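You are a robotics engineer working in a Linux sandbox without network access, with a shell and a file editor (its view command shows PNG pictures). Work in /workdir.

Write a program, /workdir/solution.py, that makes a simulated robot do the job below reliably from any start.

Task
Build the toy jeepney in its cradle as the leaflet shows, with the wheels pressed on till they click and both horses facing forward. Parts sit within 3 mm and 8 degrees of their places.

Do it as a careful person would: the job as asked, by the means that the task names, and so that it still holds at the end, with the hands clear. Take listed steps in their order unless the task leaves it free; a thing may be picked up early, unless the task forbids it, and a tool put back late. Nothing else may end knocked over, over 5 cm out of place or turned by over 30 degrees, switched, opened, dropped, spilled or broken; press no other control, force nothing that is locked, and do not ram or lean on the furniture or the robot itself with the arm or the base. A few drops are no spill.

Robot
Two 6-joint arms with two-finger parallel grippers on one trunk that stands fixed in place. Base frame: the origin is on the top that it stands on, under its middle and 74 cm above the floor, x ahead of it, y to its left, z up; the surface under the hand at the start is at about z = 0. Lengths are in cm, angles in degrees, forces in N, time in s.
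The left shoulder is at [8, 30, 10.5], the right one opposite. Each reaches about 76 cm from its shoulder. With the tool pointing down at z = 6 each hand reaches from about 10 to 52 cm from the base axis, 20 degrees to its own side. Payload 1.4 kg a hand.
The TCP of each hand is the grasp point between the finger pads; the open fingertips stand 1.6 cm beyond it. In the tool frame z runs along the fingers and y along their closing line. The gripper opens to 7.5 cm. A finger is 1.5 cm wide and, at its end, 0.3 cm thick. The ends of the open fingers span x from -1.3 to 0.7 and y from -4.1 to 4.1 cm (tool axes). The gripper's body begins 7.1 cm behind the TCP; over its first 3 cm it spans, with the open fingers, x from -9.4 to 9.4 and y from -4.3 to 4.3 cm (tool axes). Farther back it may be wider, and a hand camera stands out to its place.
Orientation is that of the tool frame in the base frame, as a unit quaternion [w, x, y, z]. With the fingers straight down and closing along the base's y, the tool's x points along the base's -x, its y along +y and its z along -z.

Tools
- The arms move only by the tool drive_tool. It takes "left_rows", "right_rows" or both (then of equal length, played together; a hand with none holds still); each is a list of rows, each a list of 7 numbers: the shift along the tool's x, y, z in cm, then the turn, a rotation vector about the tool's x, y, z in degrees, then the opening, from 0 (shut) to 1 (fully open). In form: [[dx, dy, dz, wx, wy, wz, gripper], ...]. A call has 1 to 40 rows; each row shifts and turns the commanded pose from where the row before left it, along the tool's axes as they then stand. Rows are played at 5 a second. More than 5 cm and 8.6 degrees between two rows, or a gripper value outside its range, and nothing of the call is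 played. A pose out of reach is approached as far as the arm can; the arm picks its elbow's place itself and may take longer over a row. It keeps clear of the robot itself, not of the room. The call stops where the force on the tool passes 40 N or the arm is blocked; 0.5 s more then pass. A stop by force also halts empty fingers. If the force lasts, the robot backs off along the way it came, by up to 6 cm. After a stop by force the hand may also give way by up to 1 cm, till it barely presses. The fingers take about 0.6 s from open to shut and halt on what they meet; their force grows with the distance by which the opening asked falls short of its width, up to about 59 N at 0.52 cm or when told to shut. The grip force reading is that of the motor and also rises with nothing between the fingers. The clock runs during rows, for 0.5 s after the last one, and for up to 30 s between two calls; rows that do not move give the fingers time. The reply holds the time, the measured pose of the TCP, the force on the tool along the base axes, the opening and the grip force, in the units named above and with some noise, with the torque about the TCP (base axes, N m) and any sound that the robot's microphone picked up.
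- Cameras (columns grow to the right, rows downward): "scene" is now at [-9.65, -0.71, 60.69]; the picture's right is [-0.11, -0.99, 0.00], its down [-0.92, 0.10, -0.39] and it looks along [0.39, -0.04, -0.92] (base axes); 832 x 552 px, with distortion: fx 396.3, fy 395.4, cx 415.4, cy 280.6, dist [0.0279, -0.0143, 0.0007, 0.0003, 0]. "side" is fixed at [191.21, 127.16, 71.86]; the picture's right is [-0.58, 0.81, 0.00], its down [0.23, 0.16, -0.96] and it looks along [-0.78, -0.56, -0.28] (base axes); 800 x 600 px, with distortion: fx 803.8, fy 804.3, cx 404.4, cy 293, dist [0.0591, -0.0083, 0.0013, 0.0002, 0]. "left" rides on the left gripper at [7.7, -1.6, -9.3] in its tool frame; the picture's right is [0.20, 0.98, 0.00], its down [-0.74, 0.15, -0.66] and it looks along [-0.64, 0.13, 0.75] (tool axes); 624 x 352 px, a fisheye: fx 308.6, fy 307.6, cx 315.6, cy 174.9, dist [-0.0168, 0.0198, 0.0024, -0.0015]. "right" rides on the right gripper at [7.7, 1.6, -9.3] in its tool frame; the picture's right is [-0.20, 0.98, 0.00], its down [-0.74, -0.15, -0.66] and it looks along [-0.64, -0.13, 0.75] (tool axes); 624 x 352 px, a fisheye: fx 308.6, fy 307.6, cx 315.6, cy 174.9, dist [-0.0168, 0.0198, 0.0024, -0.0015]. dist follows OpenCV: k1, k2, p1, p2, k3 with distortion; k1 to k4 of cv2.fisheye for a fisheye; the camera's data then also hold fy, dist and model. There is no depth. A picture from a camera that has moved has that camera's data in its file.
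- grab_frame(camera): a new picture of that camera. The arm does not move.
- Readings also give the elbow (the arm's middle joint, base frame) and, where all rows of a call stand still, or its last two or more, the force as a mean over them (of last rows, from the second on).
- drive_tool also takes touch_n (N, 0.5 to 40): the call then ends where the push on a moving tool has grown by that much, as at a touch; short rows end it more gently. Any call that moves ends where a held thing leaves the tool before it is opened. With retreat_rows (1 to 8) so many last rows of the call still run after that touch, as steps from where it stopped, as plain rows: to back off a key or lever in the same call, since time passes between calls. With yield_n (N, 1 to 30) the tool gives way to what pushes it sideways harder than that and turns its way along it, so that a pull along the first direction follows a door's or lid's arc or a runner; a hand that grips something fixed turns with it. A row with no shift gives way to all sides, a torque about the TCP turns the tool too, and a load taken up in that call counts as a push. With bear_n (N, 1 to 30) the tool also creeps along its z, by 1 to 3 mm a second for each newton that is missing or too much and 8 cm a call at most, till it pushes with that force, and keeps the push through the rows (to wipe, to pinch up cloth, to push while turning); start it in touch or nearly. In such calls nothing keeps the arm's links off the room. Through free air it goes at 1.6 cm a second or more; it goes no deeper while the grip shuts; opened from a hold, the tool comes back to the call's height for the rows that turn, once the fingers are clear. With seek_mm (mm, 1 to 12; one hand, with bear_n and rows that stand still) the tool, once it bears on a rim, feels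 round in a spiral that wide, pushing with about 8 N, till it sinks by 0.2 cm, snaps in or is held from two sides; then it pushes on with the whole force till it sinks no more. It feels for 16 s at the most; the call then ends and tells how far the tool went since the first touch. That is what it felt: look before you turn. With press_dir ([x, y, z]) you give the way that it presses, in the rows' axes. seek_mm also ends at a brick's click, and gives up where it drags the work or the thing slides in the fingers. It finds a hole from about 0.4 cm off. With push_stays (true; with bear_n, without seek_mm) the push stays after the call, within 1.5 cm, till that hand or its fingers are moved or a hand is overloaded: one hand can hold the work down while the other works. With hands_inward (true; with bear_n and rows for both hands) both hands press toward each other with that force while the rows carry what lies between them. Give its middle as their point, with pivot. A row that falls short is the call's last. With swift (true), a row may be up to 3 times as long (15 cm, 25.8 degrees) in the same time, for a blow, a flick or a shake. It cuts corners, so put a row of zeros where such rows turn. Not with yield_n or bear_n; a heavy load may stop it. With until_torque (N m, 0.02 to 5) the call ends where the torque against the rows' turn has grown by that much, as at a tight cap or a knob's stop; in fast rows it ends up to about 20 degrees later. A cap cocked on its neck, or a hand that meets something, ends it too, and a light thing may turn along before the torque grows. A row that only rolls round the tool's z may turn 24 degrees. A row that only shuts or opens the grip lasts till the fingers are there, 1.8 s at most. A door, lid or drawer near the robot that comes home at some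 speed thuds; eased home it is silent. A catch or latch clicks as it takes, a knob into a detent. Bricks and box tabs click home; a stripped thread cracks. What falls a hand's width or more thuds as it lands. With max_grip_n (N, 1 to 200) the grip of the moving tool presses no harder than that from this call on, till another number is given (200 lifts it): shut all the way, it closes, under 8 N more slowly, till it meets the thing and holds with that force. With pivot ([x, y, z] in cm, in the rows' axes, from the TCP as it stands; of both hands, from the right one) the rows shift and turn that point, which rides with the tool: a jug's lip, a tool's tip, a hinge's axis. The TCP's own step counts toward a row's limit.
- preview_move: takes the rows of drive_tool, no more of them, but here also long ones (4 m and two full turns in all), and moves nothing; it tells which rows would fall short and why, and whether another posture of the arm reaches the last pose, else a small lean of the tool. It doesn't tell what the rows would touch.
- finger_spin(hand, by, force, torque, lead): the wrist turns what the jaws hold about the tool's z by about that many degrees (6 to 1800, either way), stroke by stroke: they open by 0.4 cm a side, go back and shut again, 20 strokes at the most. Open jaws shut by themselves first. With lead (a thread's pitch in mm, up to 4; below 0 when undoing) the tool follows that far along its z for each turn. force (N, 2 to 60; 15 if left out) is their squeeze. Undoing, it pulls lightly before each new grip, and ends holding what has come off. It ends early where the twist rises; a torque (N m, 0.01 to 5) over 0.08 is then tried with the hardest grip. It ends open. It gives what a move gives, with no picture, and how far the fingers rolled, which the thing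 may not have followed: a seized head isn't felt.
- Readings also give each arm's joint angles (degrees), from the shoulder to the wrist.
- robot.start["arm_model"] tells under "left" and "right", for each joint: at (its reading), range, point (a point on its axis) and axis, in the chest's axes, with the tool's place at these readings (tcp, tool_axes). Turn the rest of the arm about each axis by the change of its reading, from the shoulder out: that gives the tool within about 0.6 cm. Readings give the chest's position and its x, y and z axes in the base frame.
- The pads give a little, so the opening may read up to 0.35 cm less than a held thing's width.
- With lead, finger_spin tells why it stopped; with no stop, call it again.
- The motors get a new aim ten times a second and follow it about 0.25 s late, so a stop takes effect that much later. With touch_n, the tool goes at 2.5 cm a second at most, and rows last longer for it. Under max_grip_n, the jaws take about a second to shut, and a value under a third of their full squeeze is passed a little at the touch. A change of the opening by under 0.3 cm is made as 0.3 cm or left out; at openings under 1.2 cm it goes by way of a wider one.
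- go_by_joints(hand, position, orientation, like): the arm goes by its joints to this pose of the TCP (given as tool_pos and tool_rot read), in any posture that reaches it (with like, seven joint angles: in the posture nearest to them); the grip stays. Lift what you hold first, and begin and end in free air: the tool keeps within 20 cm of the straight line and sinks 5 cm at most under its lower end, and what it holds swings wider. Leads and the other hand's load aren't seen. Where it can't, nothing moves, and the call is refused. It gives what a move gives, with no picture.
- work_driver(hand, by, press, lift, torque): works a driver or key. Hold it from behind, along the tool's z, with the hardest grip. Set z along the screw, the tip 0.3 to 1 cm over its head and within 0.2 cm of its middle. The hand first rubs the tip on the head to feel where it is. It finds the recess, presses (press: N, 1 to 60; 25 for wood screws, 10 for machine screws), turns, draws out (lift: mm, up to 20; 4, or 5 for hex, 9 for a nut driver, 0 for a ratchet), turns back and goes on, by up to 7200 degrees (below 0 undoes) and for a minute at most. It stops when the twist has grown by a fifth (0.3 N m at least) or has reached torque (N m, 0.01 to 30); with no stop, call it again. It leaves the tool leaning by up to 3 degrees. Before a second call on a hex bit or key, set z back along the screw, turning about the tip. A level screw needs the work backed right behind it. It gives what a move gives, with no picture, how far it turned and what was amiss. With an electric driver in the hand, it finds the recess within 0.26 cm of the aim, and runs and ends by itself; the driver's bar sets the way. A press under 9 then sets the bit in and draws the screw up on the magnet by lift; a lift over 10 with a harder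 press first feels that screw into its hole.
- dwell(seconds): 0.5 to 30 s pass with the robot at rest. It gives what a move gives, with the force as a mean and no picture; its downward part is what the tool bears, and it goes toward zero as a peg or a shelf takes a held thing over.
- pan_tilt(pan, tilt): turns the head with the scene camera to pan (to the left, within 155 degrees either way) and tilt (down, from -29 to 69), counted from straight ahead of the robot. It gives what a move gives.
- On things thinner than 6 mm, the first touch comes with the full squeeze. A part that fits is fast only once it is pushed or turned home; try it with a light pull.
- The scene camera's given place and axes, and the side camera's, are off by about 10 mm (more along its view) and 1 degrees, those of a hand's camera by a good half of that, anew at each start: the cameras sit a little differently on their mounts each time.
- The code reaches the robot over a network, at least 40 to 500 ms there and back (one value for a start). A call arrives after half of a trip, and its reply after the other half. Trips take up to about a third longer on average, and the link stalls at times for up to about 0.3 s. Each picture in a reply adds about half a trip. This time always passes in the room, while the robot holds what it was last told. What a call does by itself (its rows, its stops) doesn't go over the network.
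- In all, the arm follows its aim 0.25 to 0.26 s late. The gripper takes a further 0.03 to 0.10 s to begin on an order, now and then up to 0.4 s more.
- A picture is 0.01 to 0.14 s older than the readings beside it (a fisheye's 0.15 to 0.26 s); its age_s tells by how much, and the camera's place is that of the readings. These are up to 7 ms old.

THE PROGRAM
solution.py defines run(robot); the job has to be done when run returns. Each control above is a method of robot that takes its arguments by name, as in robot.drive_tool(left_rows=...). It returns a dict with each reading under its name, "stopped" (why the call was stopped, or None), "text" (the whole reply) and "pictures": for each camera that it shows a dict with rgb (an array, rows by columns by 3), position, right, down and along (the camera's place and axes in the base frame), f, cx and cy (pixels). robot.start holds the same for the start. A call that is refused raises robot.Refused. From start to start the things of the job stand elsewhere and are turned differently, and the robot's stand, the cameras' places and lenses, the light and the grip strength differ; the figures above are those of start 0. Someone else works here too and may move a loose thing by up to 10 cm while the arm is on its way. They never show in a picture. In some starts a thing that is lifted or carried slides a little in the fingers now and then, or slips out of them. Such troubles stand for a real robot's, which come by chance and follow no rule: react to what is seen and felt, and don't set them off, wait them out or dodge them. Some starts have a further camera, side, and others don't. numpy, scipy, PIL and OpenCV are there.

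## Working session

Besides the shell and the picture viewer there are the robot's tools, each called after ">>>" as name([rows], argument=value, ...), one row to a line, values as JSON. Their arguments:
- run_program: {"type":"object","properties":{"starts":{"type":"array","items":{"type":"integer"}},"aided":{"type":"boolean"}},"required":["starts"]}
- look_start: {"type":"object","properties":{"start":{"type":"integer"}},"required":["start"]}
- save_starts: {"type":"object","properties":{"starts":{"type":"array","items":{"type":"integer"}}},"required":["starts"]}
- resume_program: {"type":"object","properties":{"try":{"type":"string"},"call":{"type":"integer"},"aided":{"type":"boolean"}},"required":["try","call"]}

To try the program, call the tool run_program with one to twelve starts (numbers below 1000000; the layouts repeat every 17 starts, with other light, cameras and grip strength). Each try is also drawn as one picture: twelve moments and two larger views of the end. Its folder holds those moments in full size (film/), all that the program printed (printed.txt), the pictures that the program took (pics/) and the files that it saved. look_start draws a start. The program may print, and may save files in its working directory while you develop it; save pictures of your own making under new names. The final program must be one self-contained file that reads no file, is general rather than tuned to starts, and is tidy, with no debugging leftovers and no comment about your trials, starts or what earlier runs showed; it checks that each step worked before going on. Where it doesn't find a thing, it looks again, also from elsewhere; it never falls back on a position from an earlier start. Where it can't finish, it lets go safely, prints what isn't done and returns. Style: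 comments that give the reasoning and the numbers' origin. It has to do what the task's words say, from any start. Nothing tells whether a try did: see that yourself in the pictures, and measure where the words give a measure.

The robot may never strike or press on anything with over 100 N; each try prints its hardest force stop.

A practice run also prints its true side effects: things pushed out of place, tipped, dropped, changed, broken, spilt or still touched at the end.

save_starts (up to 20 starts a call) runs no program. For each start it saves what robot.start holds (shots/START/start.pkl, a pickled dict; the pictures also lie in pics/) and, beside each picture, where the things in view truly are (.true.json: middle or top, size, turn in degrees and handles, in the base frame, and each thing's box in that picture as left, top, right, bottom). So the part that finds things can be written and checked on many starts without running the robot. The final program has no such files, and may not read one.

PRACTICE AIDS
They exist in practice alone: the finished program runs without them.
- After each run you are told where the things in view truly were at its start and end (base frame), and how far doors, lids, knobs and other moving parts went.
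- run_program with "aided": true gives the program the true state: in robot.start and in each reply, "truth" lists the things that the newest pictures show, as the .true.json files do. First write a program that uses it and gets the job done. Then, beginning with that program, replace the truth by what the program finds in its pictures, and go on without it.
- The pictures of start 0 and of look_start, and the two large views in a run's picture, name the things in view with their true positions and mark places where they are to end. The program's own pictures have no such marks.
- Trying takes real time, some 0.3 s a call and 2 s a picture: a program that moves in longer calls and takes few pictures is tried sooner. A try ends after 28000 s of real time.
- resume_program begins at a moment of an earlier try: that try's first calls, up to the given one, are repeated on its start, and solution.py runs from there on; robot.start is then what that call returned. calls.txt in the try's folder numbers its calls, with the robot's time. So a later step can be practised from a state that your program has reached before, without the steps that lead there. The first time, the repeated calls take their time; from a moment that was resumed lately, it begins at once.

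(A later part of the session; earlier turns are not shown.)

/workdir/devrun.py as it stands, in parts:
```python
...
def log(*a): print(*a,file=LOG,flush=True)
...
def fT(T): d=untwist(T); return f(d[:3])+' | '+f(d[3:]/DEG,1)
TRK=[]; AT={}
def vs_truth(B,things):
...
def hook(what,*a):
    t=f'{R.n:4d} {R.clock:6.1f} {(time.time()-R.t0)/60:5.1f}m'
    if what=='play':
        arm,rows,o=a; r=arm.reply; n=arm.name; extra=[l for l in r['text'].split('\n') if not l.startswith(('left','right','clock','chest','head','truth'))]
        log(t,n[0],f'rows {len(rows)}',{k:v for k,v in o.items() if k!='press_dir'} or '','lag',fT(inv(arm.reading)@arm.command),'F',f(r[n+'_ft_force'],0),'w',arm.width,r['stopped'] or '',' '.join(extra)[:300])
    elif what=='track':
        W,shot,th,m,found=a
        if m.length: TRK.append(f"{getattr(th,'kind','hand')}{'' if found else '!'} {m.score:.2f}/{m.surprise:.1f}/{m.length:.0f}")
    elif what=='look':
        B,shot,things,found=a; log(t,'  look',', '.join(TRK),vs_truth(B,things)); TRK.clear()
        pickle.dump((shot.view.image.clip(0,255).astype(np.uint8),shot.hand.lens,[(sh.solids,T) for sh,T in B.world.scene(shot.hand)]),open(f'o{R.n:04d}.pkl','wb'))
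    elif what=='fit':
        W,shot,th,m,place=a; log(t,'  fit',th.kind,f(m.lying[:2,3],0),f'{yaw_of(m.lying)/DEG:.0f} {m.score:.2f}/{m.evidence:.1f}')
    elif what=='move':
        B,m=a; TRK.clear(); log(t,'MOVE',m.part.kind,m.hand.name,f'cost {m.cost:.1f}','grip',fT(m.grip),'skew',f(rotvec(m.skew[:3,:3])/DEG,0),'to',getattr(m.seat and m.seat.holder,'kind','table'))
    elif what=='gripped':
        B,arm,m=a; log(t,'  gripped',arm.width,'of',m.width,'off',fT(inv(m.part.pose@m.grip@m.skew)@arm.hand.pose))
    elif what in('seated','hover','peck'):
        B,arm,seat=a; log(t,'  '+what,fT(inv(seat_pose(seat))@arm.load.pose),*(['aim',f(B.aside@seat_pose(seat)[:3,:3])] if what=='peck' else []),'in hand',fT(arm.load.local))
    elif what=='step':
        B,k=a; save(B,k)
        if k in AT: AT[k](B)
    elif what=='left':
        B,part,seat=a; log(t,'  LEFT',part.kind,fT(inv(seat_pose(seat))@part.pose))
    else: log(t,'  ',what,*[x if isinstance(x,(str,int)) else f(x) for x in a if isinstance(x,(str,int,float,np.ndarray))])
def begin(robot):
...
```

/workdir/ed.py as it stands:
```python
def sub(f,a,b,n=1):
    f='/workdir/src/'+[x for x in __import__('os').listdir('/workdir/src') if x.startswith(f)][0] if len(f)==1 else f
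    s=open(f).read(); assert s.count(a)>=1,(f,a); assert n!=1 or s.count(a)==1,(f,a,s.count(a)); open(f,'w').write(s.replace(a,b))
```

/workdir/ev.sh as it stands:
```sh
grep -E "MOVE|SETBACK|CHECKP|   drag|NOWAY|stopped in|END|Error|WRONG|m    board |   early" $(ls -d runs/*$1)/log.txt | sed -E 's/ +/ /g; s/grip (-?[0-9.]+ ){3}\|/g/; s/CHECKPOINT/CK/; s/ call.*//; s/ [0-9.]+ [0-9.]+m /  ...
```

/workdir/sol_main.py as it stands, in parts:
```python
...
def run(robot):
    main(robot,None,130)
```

>>> run_program(starts=[121,123,127,133,134,131,125,124,122,128,132,135], aided=true)

```text
start 121: the program ran to its end; ended at 867 s after 454 calls; force stops 0; side effects: none; picture: runs/017_start121/film.png
truly, at the start (base frame, cm): side panel middle [54.2, 37.0, 3.9], turned -44.0 degrees; toy horse middle [64.5, 28.2, 2.6], turned 46.0 degrees; toy bench middle [56.9, 12.0, 1.1], turned 158.0 degrees; side panel middle [21.6, 2.3, 3.9], turned -43.0 degrees; toy horse middle [31.0, -7.4, 2.6], turned -133.0 degrees; toy bench middle [76.0, 17.6, 1.1], turned -127.0 degrees; windscreen middle [59.2, 22.6, 3.9], turned -44.0 degrees; toy bonnet middle [74.8, 37.4, 2.0], turned 136.0 degrees; toy roof middle [18.6, -16.8, 1.5], turned -79.0 degrees; route sign middle [45.2, 25.2, 1.3], turned 67.0 degrees; toy wheel middle [45.6, 34.1, 3.0], turned -43.0 degrees; toy wheel middle [51.8, 28.3, 3.0], turned -43.0 degrees; toy wheel middle [23.9, 11.1, 3.0], turned 137.0 degrees; toy wheel middle [30.1, 5.3, 3.0], turned 137.0 degrees; jeepney chassis middle [43.2, 13.4, 3.8], turned -45.0 degrees; parts board middle [54.4, 31.3, 0.8], turned -134.0 degrees
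truly, at the end (base frame, cm): side panel middle [48.7, 13.0, 7.9], turned -45.0 degrees; toy horse middle [36.8, 22.1, 10.0], turned -45.0 degrees; toy bench middle [48.6, 10.8, 5.9], turned 135.0 degrees; side panel middle [43.7, 8.0, 7.9], turned -45.0 degrees; toy horse middle [34.4, 19.9, 10.0], turned -46.0 degrees; toy bench middle [45.8, 8.0, 5.9], turned 135.0 degrees; windscreen middle [40.1, 16.5, 7.9], turned -44.0 degrees; toy bonnet middle [37.0, 19.6, 6.8], turned -45.0 degrees; toy roof middle [45.5, 11.1, 11.9], turned -45.0 degrees; route sign middle [40.5, 16.1, 12.9], turned 135.0 degrees; toy wheel middle [40.5, 23.3, 3.0], turned -45.0 degrees; toy wheel middle [51.8, 12.0, 3.0], turned 135.0 degrees; toy wheel middle [33.3, 16.1, 3.0], turned 135.0 degrees; toy wheel middle [44.7, 4.8, 3.0], turned -45.0 degrees
The jeepney is built.

start 123: the program ran to its end; ended at 795 s after 422 calls; force stops 0; side effects: none; picture: runs/017_start123/film.png
truly, at the start (base frame, cm): side panel middle [55.0, 45.1, 3.9], turned -45.0 degrees; toy horse middle [65.0, 36.1, 2.6], turned 45.0 degrees; toy bench middle [54.7, 23.9, 1.1], turned 114.0 degrees; side panel middle [25.9, 4.1, 3.9], turned -27.0 degrees; toy horse middle [37.6, -2.7, 2.6], turned -117.0 degrees; toy bench middle [66.4, 46.4, 1.1], turned 149.0 degrees; windscreen middle [59.6, 30.6, 3.9], turned -45.0 degrees; toy bonnet middle [56.1, 61.3, 2.0], turned 63.0 degrees; toy roof middle [16.4, -8.4, 1.5], turned -51.0 degrees; route sign middle [41.9, 9.8, 1.8], turned -58.0 degrees; toy wheel middle [46.3, 42.5, 3.0], turned -45.0 degrees; toy wheel middle [52.3, 36.5, 3.0], turned -45.0 degrees; toy wheel middle [25.8, 13.2, 3.0], turned 153.0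 degrees; toy wheel middle [33.3, 9.3, 3.0], turned 153.0 degrees; parts board middle [31.3, 5.8, 0.8], turned -117.0 degrees; jeepney leaflet middle [59.7, -2.1, 13.3], turned -133.0 degrees
truly, at the end (base frame, cm): side panel middle [48.7, 20.1, 7.9], turned -44.0 degrees; toy horse middle [36.7, 29.1, 10.0], turned -45.0 degrees; toy bench middle [45.9, 15.1, 5.9], turned 136.0 degrees; side panel middle [43.7, 15.0, 7.9], turned -44.0 degrees; toy horse middle [34.5, 26.8, 10.0], turned -44.0 degrees; toy bench middle [48.6, 17.9, 5.9], turned 136.0 degrees; windscreen middle [40.1, 23.5, 7.9], turned -45.0 degrees; toy bonnet middle [37.0, 26.6, 6.8], turned -44.0 degrees; toy roof middle [45.5, 18.2, 11.9], turned -44.0 degrees; route sign middle [40.4, 23.2, 12.9], turned -44.0 degrees; toy wheel middle [40.4, 30.3, 3.0], turned -44.0 degrees; toy wheel middle [51.9, 19.1, 3.0], turned -44.0 degrees; toy wheel middle [33.3, 23.1, 3.0], turned 136.0 degrees; toy wheel middle [44.7, 11.8, 3.0], turned 136.0 degrees; parts board middle [31.4, 5.8, 0.8], turned -117.0 degrees
The jeepney is built.

start 127: the program ran to its end; ended at 1988 s after 595 calls; force stops 0; side effects: none; picture: runs/017_start127/film.png
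truly, at the start (base frame, cm): side panel middle [58.0, 28.7, 3.9], turned -44.0 degrees; toy horse middle [68.3, 19.9, 2.6], turned 46.0 degrees; toy bench middle [68.1, 33.3, 1.1], turned 158.0 degrees; side panel middle [23.4, 2.5, 3.9], turned -56.0 degrees; toy horse middle [30.4, -9.0, 2.6], turned -146.0 degrees; toy bench middle [69.9, 48.1, 1.1], turned 2.0 degrees; windscreen middle [63.0, 14.3, 3.9], turned -44.0 degrees; toy bonnet middle [52.3, 53.6, 2.0], turned -52.0 degrees; toy roof middle [21.1, -23.9, 1.5], turned -36.0 degrees; route sign middle [14.3, -9.9, 1.3], turned -122.0 degrees; toy wheel middle [49.4, 25.9, 3.0], turned -43.0 degrees; toy wheel middle [55.5, 20.0, 3.0], turned -43.0 degrees; toy wheel middle [27.6, 10.6, 3.0], turned 124.0 degrees; toy wheel middle [32.4, 3.5, 3.0], turned 124.0 degrees; jeepney chassis middle [43.2, 13.4, 3.8], turned -45.0 degrees; parts board middle [58.1, 23.1, 0.8], turned -134.0 degrees
truly, at the end (base frame, cm): side panel middle [48.7, 13.0, 7.9], turned -45.0 degrees; toy horse middle [9.3, 8.4, 1.2], turned -72.0 degrees; toy bench middle [48.7, 10.7, 5.9], turned 135.0 degrees; side panel middle [43.7, 7.9, 7.9], turned -45.0 degrees; toy horse middle [34.6, 19.7, 10.0], turned -45.0 degrees; toy bench middle [45.9, 8.0, 5.9], turned -45.0 degrees; windscreen middle [40.1, 16.4, 7.9], turned -45.0 degrees; toy bonnet middle [37.1, 19.5, 6.8], turned -45.0 degrees; toy roof middle [45.5, 11.1, 11.9], turned -45.0 degrees; route sign middle [40.5, 16.1, 12.9], turned -45.0 degrees; toy wheel middle [40.5, 23.2, 3.0], turned -45.0 degrees; toy wheel middle [51.9, 12.0, 3.0], turned -45.0 degrees; toy wheel middle [33.3, 16.0, 3.0], turned 135.0 degrees; toy wheel middle [44.7, 4.8, 3.0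], turned -45.0 degrees
Stopped, as the horse was not found. Not in place: horse.

start 133: the program ran to its end; ended at 907 s after 422 calls; force stops 0; side effects: none; picture: runs/017_start133/film.png
truly, at the start (base frame, cm): side panel middle [45.5, 20.0, 3.9], turned -42.0 degrees; toy horse middle [56.0, 11.5, 2.6], turned 48.0 degrees; toy bench middle [42.0, 34.7, 1.1], turned 108.0 degrees; side panel middle [12.4, -13.2, 3.9], turned -51.0 degrees; toy horse middle [20.3, -24.2, 2.6], turned -141.0 degrees; toy bench middle [74.8, 18.1, 1.1], turned 46.0 degrees; windscreen middle [50.8, 5.8, 3.9], turned -42.0 degrees; toy bonnet middle [55.2, 37.7, 2.0], turned -130.0 degrees; toy roof middle [-9.0, -22.3, 1.5], turned -127.0 degrees; route sign middle [5.2, 8.2, 1.3], turned 6.0 degrees; toy wheel middle [36.9, 16.9, 3.0], turned -42.0 degrees; toy wheel middle [43.3, 11.2, 3.0], turned -42.0 degrees; toy wheel middle [16.0, -4.9, 3.0], turned 129.0 degrees; toy wheel middle [21.3, -11.5, 3.0], turned 129.0 degrees; parts board middle [45.8, 14.3, 0.8], turned -132.0 degrees; jeepney chassis middle [29.1, -0.8, 3.8], turned -45.0 degrees
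truly, at the end (base frame, cm): side panel middle [34.6, -1.3, 7.9], turned -45.0 degrees; toy horse middle [22.6, 7.8, 10.0], turned -45.0 degrees; toy bench middle [31.7, -6.2, 5.9], turned -45.0 degrees; side panel middle [29.5, -6.3, 7.9], turned -45.0 degrees; toy horse middle [20.3, 5.5, 10.0], turned -45.0 degrees; toy bench middle [34.5, -3.5, 5.9], turned -45.0 degrees; windscreen middle [25.9, 2.2, 7.9], turned -45.0 degrees; toy bonnet middle [22.9, 5.3, 6.8], turned -45.0 degrees; toy roof middle [31.4, -3.2, 11.9], turned -45.0 degrees; route sign middle [26.4, 1.8, 12.9], turned -45.0 degrees; toy wheel middle [26.4, 9.1, 3.0], turned -45.0 degrees; toy wheel middle [37.7, -2.3, 3.0], turned -45.0 degrees; toy wheel middle [19.2, 1.9, 3.0], turned 135.0 degrees
The jeepney is built.

start 134: the program ran to its end; ended at 914 s after 435 calls; force stops 0; side effects: none; picture: runs/017_start134/film.png
truly, at the start (base frame, cm): side panel middle [51.2, 40.7, 3.9], turned -41.0 degrees; toy horse middle [61.8, 32.3, 2.6], turned 49.0 degrees; toy bench middle [68.4, 41.9, 1.1], turned -179.0 degrees; side panel middle [17.0, 4.5, 3.9], turned -42.0 degrees; toy horse middle [26.5, -5.0, 2.6], turned -132.0 degrees; toy bench middle [28.9, 49.7, 1.1], turned -66.0 degrees; windscreen middle [56.7, 26.5, 3.9], turned -41.0 degrees; toy bonnet middle [56.5, 60.9, 2.0], turned -76.0 degrees; toy roof middle [14.6, -13.3, 1.5], turned 145.0 degrees; route sign middle [21.6, 33.3, 1.3], turned 145.0 degrees; toy wheel middle [42.7, 37.5, 3.0], turned -41.0 degrees; toy wheel middle [49.1, 31.9, 3.0], turned -41.0 degrees; toy wheel middle [19.1, 13.4, 3.0], turned 138.0 degrees; toy wheel middle [25.4, 7.7, 3.0], turned 138.0 degrees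; jeepney leaflet middle [55.3, 0.7, 13.3], turned -140.0 degrees; parts board middle [22.6, 4.8, 0.8], turned -132.0 degrees
truly, at the end (base frame, cm): side panel middle [41.6, 20.1, 7.9], turned -45.0 degrees; toy horse middle [29.7, 29.0, 10.0], turned -45.0 degrees; toy bench middle [41.6, 17.8, 5.9], turned 136.0 degrees; side panel middle [36.7, 15.0, 7.9], turned -44.0 degrees; toy horse middle [27.5, 26.8, 10.0], turned -45.0 degrees; toy bench middle [38.9, 15.1, 5.9], turned 136.0 degrees; windscreen middle [33.1, 23.5, 7.9], turned -45.0 degrees; toy bonnet middle [30.0, 26.5, 6.8], turned -45.0 degrees; toy roof middle [38.6, 18.2, 11.9], turned -45.0 degrees; route sign middle [33.6, 23.2, 12.9], turned 135.0 degrees; toy wheel middle [33.4, 30.3, 3.0], turned -44.0 degrees; toy wheel middle [44.8, 19.1, 3.0], turned -44.0 degrees; toy wheel middle [26.3, 23.0, 3.0], turned 135.0 degrees; toy wheel middle [37.7, 11.8, 3.0], turned 135.0 degrees; parts board middle [22.7, 4.8, 0.8], turned -132.0 degrees; jeepney leaflet middle [54.8, 1.1, 13.3], turned -142.0 degrees
The jeepney is built.

start 131: the program ran to its end; ended at 1215 s after 561 calls; force stops 0; side effects: none; picture: runs/017_start131/film.png
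truly, at the start (base frame, cm): side panel middle [21.9, 52.7, 3.9], turned -3.0 degrees; toy horse middle [35.4, 52.7, 2.6], turned 87.0 degrees; toy bench middle [10.0, 68.9, 1.1], turned 137.0 degrees; side panel middle [24.7, 12.5, 3.9], turned 6.0 degrees; toy horse middle [38.2, 13.1, 2.6], turned -84.0 degrees; toy bench middle [21.3, 75.6, 1.1], turned -10.0 degrees; windscreen middle [35.0, 45.1, 3.9], turned -3.0 degrees; toy bonnet middle [28.2, 63.8, 2.0], turned -171.0 degrees; toy roof middle [15.3, -2.9, 1.5], turned 134.0 degrees; route sign middle [29.8, 4.7, 1.3], turned 129.0 degrees; toy wheel middle [17.2, 45.0, 3.0], turned -3.0 degrees; toy wheel middle [25.7, 44.5, 3.0], turned -3.0 degrees; toy wheel middle [19.7, 20.0, 3.0], turned -175.0 degrees; toy wheel middle [28.1, 20.9, 3.0], turned -175.0 degrees; jeepney leaflet middle [53.3, 30.2, 13.3], turned -89.0 degrees; jeepney chassis middle [26.1, 35.0, 3.8], turned 0.0 degrees
truly, at the end (base frame, cm): side panel middle [30.3, 38.6, 7.9], turned 0.0 degrees; toy horse middle [15.4, 36.6, 10.0], turned -1.0 degrees; toy bench middle [31.8, 33.1, 5.9], turned 0.0 degrees; side panel middle [30.4, 31.5, 7.9], turned 0.0 degrees; toy horse middle [15.4, 33.3, 10.0], turned -1.0 degrees; toy bench middle [31.8, 37.0, 5.9], turned -180.0 degrees; windscreen middle [21.9, 34.9, 7.9], turned 0.0 degrees; toy bonnet middle [17.4, 34.9, 6.8], turned -1.0 degrees; toy roof middle [29.6, 35.1, 11.9], turned 0.0 degrees; route sign middle [22.5, 35.2, 12.9], turned 179.0 degrees; toy wheel middle [17.2, 40.0, 3.0], turned 0.0 degrees; toy wheel middle [33.2, 40.1, 3.0], turned 0.0 degrees; toy wheel middle [17.3, 29.9, 3.0], turned -180.0 degrees; toy wheel middle [33.3, 30.0, 3.0], turned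 -180.0 degrees
The jeepney is built.

start 125: the program ran to its end; ended at 789 s after 374 calls; force stops 0; side effects: none; picture: runs/017_start125/film.png
truly, at the start (base frame, cm): side panel middle [43.6, 33.1, 3.9], turned -30.0 degrees; toy horse middle [55.6, 27.0, 2.6], turned 60.0 degrees; toy bench middle [70.7, 27.1, 1.1], turned 8.0 degrees; side panel middle [12.2, 10.8, 3.9], turned -57.0 degrees; toy horse middle [19.0, -0.9, 2.6], turned -147.0 degrees; toy bench middle [55.1, 49.6, 1.1], turned 39.0 degrees; windscreen middle [51.8, 20.3, 3.9], turned -30.0 degrees; toy bonnet middle [33.5, 50.9, 2.0], turned -78.0 degrees; toy roof middle [4.2, -12.1, 1.5], turned -141.0 degrees; route sign middle [56.6, 9.2, 1.3], turned 118.0 degrees; toy wheel middle [35.9, 28.3, 3.0], turned -30.0 degrees; toy wheel middle [43.2, 24.1, 3.0], turned -30.0 degrees; toy wheel middle [16.6, 18.8, 3.0], turned 123.0 degrees; toy wheel middle [21.2, 11.6, 3.0], turned 123.0 degrees; parts board middle [45.0, 27.6, 0.8], turned -120.0 degrees; jeepney chassis middle [36.1, 13.4, 3.8], turned -45.0 degrees
truly, at the end (base frame, cm): side panel middle [41.6, 13.0, 7.9], turned -44.0 degrees; toy horse middle [29.5, 22.0, 10.0], turned -45.0 degrees; toy bench middle [41.5, 10.7, 5.9], turned -44.0 degrees; side panel middle [36.6, 8.0, 7.9], turned -45.0 degrees; toy horse middle [27.3, 19.7, 10.0], turned -45.0 degrees; toy bench middle [38.8, 8.0, 5.9], turned -44.0 degrees; windscreen middle [33.0, 16.5, 7.9], turned -44.0 degrees; toy bonnet middle [29.8, 19.5, 6.8], turned -45.0 degrees; toy roof middle [38.3, 11.3, 11.9], turned -45.0 degrees; route sign middle [33.4, 16.3, 12.9], turned 135.0 degrees; toy wheel middle [33.3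, 23.2, 3.0], turned -44.0 degrees; toy wheel middle [44.7, 12.0, 3.0], turned -44.0 degrees; toy wheel middle [26.2, 16.0, 3.0], turned 135.0 degrees; toy wheel middle [37.6, 4.8, 3.0], turned 135.0 degrees; jeepney leaflet middle [51.3, -13.5, 13.3], turned -135.0 degrees
The jeepney is built.

start 124: the program ran to its end; ended at 1986 s after 709 calls; force stops 0; side effects: none; picture: runs/017_start124/film.png
truly, at the start (base frame, cm): side panel middle [51.8, 39.0, 3.9], turned -48.0 degrees; toy horse middle [61.3, 29.4, 2.6], turned 42.0 degrees; toy bench middle [36.6, 60.5, 1.1], turned -164.0 degrees; side panel middle [17.2, 9.4, 3.9], turned -46.0 degrees; toy horse middle [26.1, -0.8, 2.6], turned -136.0 degrees; toy bench middle [68.2, 43.1, 1.1], turned 90.0 degrees; windscreen middle [55.6, 24.3, 3.9], turned -48.0 degrees; toy bonnet middle [76.9, 56.3, 2.0], turned 143.0 degrees; toy roof middle [11.8, -11.7, 1.5], turned 21.0 degrees; route sign middle [20.8, 10.0, 2.1], turned -146.0 degrees; toy wheel middle [43.0, 36.9, 3.0], turned -48.0 degrees; toy wheel middle [48.6, 30.5, 3.0], turned -48.0 degrees; toy wheel middle [20.0, 18.0, 3.0], turned 134.0 degrees; toy wheel middle [25.9, 11.9, 3.0], turned 134.0 degrees; jeepney leaflet middle [61.1, 1.2, 13.3], turned -134.0 degrees; parts board middle [22.9, 9.3, 0.8], turned -136.0 degrees
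truly, at the end (base frame, cm): side panel middle [48.7, 19.9, 7.9], turned -45.0 degrees; toy horse middle [37.3, 29.7, 10.1], turned -45.0 degrees; toy bench middle [45.8, 15.1, 5.9], turned 134.0 degrees; side panel middle [43.6, 15.0, 7.9], turned -45.0 degrees; toy horse middle [38.3, 35.4, 0.4], turned -6.0 degrees; toy bench middle [48.5, 17.8, 5.9], turned 135.0 degrees; windscreen middle [40.1, 23.6, 7.9], turned -46.0 degrees; toy bonnet middle [37.1, 26.8, 6.9], turned -45.0 degrees; toy roof middle [45.5, 18.2, 11.9], turned -45.0 degrees; route sign middle [40.5, 23.3, 12.9], turned -45.0 degrees; toy wheel middle [40.6, 30.4, 3.0], turned -45.0 degrees; toy wheel middle [51.8, 19.0, 3.0], turned 135.0 degrees; toy wheel middle [33.3, 23.2, 3.0], turned 135.0 degrees; toy wheel middle [44.6, 11.8, 3.0], turned 134.0 degrees
Stopped, as the horse was not found. Not in place: horse.

start 122: the program ran to its end; ended at 1025 s after 512 calls; force stops 0; side effects: none; picture: runs/017_start122/film.png
truly, at the start (base frame, cm): side panel middle [58.2, 33.5, 3.9], turned -55.0 degrees; toy horse middle [66.6, 22.9, 2.6], turned 35.0 degrees; toy bench middle [79.4, 28.9, 1.1], turned -64.0 degrees; side panel middle [24.1, 1.7, 3.9], turned -45.0 degrees; toy horse middle [33.2, -8.3, 2.6], turned -135.0 degrees; toy bench middle [79.2, 47.6, 1.1], turned 165.0 degrees; windscreen middle [60.3, 18.4, 3.9], turned -55.0 degrees; toy bonnet middle [42.8, 55.9, 2.0], turned -21.0 degrees; toy roof middle [26.3, -17.3, 1.5], turned 121.0 degrees; route sign middle [33.5, 28.8, 1.3], turned -151.0 degrees; toy wheel middle [49.2, 32.3, 3.0], turned -55.0 degrees; toy wheel middle [54.1, 25.4, 3.0], turned -55.0 degrees; toy wheel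 middle [26.8, 10.4, 3.0], turned 135.0 degrees; toy wheel middle [32.8, 4.4, 3.0], turned 135.0 degrees; jeepney chassis middle [46.7, 16.9, 3.8], turned -45.0 degrees; parts board middle [57.3, 27.9, 0.8], turned -145.0 degrees
truly, at the end (base frame, cm): side panel middle [52.2, 16.6, 7.9], turned -44.0 degrees; toy horse middle [40.2, 25.5, 10.0], turned -45.0 degrees; toy bench middle [49.4, 11.5, 5.9], turned -44.0 degrees; side panel middle [47.2, 11.5, 7.9], turned -44.0 degrees; toy horse middle [38.0, 23.2, 10.0], turned -45.0 degrees; toy bench middle [52.2, 14.3, 5.9], turned 136.0 degrees; windscreen middle [43.6, 20.0, 7.9], turned -44.0 degrees; toy bonnet middle [40.5, 23.0, 6.8], turned -45.0 degrees; toy roof middle [49.1, 14.7, 11.9], turned -45.0 degrees; route sign middle [44.0, 19.6, 12.9], turned -44.0 degrees; toy wheel middle [43.9, 26.8, 3.0], turned -44.0 degrees; toy wheel middle [55.4, 15.6, 3.0], turned 136.0 degrees; toy wheel middle [36.8, 19.5, 3.0], turned 136.0 degrees; toy wheel middle [48.3, 8.3, 3.0], turned -44.0 degrees
The jeepney is built.

start 128: the program ran to its end; ended at 919 s after 448 calls; force stops 0; side effects: none; picture: runs/017_start128/film.png
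truly, at the start (base frame, cm): side panel middle [53.4, 43.2, 3.9], turned -45.0 degrees; toy horse middle [63.5, 34.2, 2.6], turned 45.0 degrees; toy bench middle [61.0, 49.3, 1.1], turned -24.0 degrees; side panel middle [25.4, 7.4, 3.9], turned -26.0 degrees; toy horse middle [37.2, 0.7, 2.6], turned -116.0 degrees; toy bench middle [54.1, 21.7, 1.1], turned -42.0 degrees; windscreen middle [58.1, 28.7, 3.9], turned -45.0 degrees; toy bonnet middle [76.1, 41.0, 2.0], turned 29.0 degrees; toy roof middle [20.1, -15.9, 1.5], turned 46.0 degrees; route sign middle [15.5, 1.8, 1.3], turned 7.0 degrees; toy wheel middle [44.7, 40.5, 3.0], turned -45.0 degrees; toy wheel middle [50.8, 34.6, 3.0], turned -45.0 degrees; toy wheel middle [25.1, 16.4, 3.0], turned 154.0 degrees; toy wheel middle [32.7, 12.7, 3.0], turned 154.0 degrees; parts board middle [30.8, 9.2, 0.8], turned -116.0 degrees; jeepney leaflet middle [63.1, -1.8, 13.3], turned -137.0 degrees
truly, at the end (base frame, cm): side panel middle [51.9, 23.2, 2.4], turned -44.0 degrees; toy horse middle [63.7, 34.2, 2.6], turned 45.0 degrees; toy bench middle [48.6, 17.7, 5.9], turned -45.0 degrees; side panel middle [43.6, 14.9, 7.9], turned -45.0 degrees; toy horse middle [37.2, 0.7, 2.6], turned -116.0 degrees; toy bench middle [45.8, 15.0, 5.9], turned -45.0 degrees; windscreen middle [40.1, 23.5, 7.9], turned -45.0 degrees; toy bonnet middle [37.0, 26.5, 6.8], turned -45.0 degrees; toy roof middle [20.1, -15.9, 1.5], turned 46.0 degrees; route sign middle [15.5, 1.8, 1.3], turned 7.0 degrees; toy wheel middle [40.5, 30.3, 3.0], turned -45.0 degrees; toy wheel middle [51.8, 19.0, 3.0], turned -45.0 degrees; toy wheel middle [33.3, 23.1, 3.0], turned 135.0 degrees; toy wheel middle [44.6, 11.8, 3.0], turned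 135.0 degrees
Stopped, as the panel was not found. Not in place: panel, roof, sign, horse, horse.

start 132: the program ran to its end; ended at 1612 s after 699 calls; force stops 0; side effects: none; picture: runs/017_start132/film.png
truly, at the start (base frame, cm): side panel middle [50.8, 49.5, 3.9], turned -50.0 degrees; toy horse middle [60.0, 39.5, 2.6], turned 40.0 degrees; toy bench middle [65.9, 28.3, 1.1], turned -46.0 degrees; side panel middle [21.8, 11.1, 3.9], turned -39.0 degrees; toy horse middle [31.8, 2.0, 2.6], turned -129.0 degrees; toy bench middle [73.9, 51.6, 1.1], turned -48.0 degrees; windscreen middle [54.0, 34.6, 3.9], turned -50.0 degrees; toy bonnet middle [61.9, 51.9, 2.0], turned -129.0 degrees; toy roof middle [20.8, -14.3, 1.5], turned -141.0 degrees; route sign middle [25.7, 24.4, 0.4], turned 152.0 degrees; toy wheel middle [41.9, 47.6, 3.0], turned -50.0 degrees; toy wheel middle [47.3, 41.1, 3.0], turned -50.0 degrees; toy wheel middle [23.6, 20.0, 3.0], turned 141.0 degrees; toy wheel middle [30.1, 14.7, 3.0], turned 141.0 degrees; parts board middle [50.3, 43.8, 0.8], turned -140.0 degrees; jeepney leaflet middle [62.1, -0.9, 13.3], turned -140.0 degrees
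truly, at the end (base frame, cm): side panel middle [48.7, 20.1, 7.9], turned -45.0 degrees; toy horse middle [36.8, 29.2, 10.0], turned -46.0 degrees; toy bench middle [48.6, 17.8, 5.9], turned -45.0 degrees; side panel middle [43.7, 15.0, 7.9], turned -45.0 degrees; toy horse middle [34.5, 27.0, 10.0], turned -45.0 degrees; toy bench middle [45.9, 15.0, 5.9], turned -45.0 degrees; windscreen middle [40.1, 23.6, 7.9], turned -45.0 degrees; toy bonnet middle [37.0, 26.6, 6.8], turned -45.0 degrees; toy roof middle [45.6, 18.2, 11.9], turned -45.0 degrees; route sign middle [40.6, 23.3, 12.9], turned -45.0 degrees; toy wheel middle [40.5, 30.4, 3.0], turned -45.0 degrees; toy wheel middle [51.8, 19.1, 3.0], turned 135.0 degrees; toy wheel middle [33.3, 23.2, 3.0], turned 135.0 degrees; toy wheel middle [44.7, 11.9, 3.0], turned 135.0 degrees
The jeepney is built.

start 135: the program ran to its end; ended at 1393 s after 537 calls; force stops 0; side effects: none; picture: runs/017_start135/film.png
truly, at the start (base frame, cm): side panel middle [56.3, 33.2, 3.9], turned -50.0 degrees; toy horse middle [65.5, 23.3, 2.6], turned 40.0 degrees; toy bench middle [61.4, 42.3, 1.1], turned 113.0 degrees; side panel middle [14.6, 5.5, 3.9], turned -29.0 degrees; toy horse middle [26.1, -1.7, 2.6], turned -119.0 degrees; toy bench middle [80.7, 30.8, 1.1], turned 3.0 degrees; windscreen middle [59.7, 18.3, 3.9], turned -50.0 degrees; toy bonnet middle [68.6, 51.9, 2.0], turned 37.0 degrees; toy roof middle [24.4, -22.9, 1.5], turned 77.0 degrees; route sign middle [60.6, 8.7, 1.3], turned -35.0 degrees; toy wheel middle [47.4, 31.3, 3.0], turned -50.0 degrees; toy wheel middle [52.9, 24.8, 3.0], turned -50.0 degrees; toy wheel middle [14.8, 14.6, 3.0], turned 151.0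 degrees; toy wheel middle [22.2, 10.5, 3.0], turned 151.0 degrees; jeepney chassis middle [43.2, 13.4, 3.8], turned -45.0 degrees; parts board middle [55.8, 27.5, 0.8], turned -140.0 degrees
truly, at the end (base frame, cm): side panel middle [53.2, 34.6, 3.9], turned -42.0 degrees; toy horse middle [13.0, -8.6, 1.8], turned -72.0 degrees; toy bench middle [46.0, 8.0, 5.9], turned 136.0 degrees; side panel middle [18.6, 8.7, 1.6], turned -27.0 degrees; toy horse middle [26.2, -1.7, 2.6], turned -119.0 degrees; toy bench middle [48.6, 10.8, 5.9], turned -44.0 degrees; windscreen middle [40.1, 16.4, 7.9], turned -45.0 degrees; toy bonnet middle [37.0, 19.5, 6.8], turned -45.0 degrees; toy roof middle [24.4, -22.9, 1.5], turned 77.0 degrees; route sign middle [28.8, 37.7, 1.3], turned 4.0 degrees; toy wheel middle [40.4, 23.2, 3.0], turned -44.0 degrees; toy wheel middle [51.9, 12.0, 3.0], turned 135.0 degrees; toy wheel middle [33.3, 16.0, 3.0], turned 136.0 degrees; toy wheel middle [44.7, 4.8, 3.0], turned -44.0 degrees
Stopped, as the panel was not found. Not in place: panel, panel, roof, sign, horse, horse.
```

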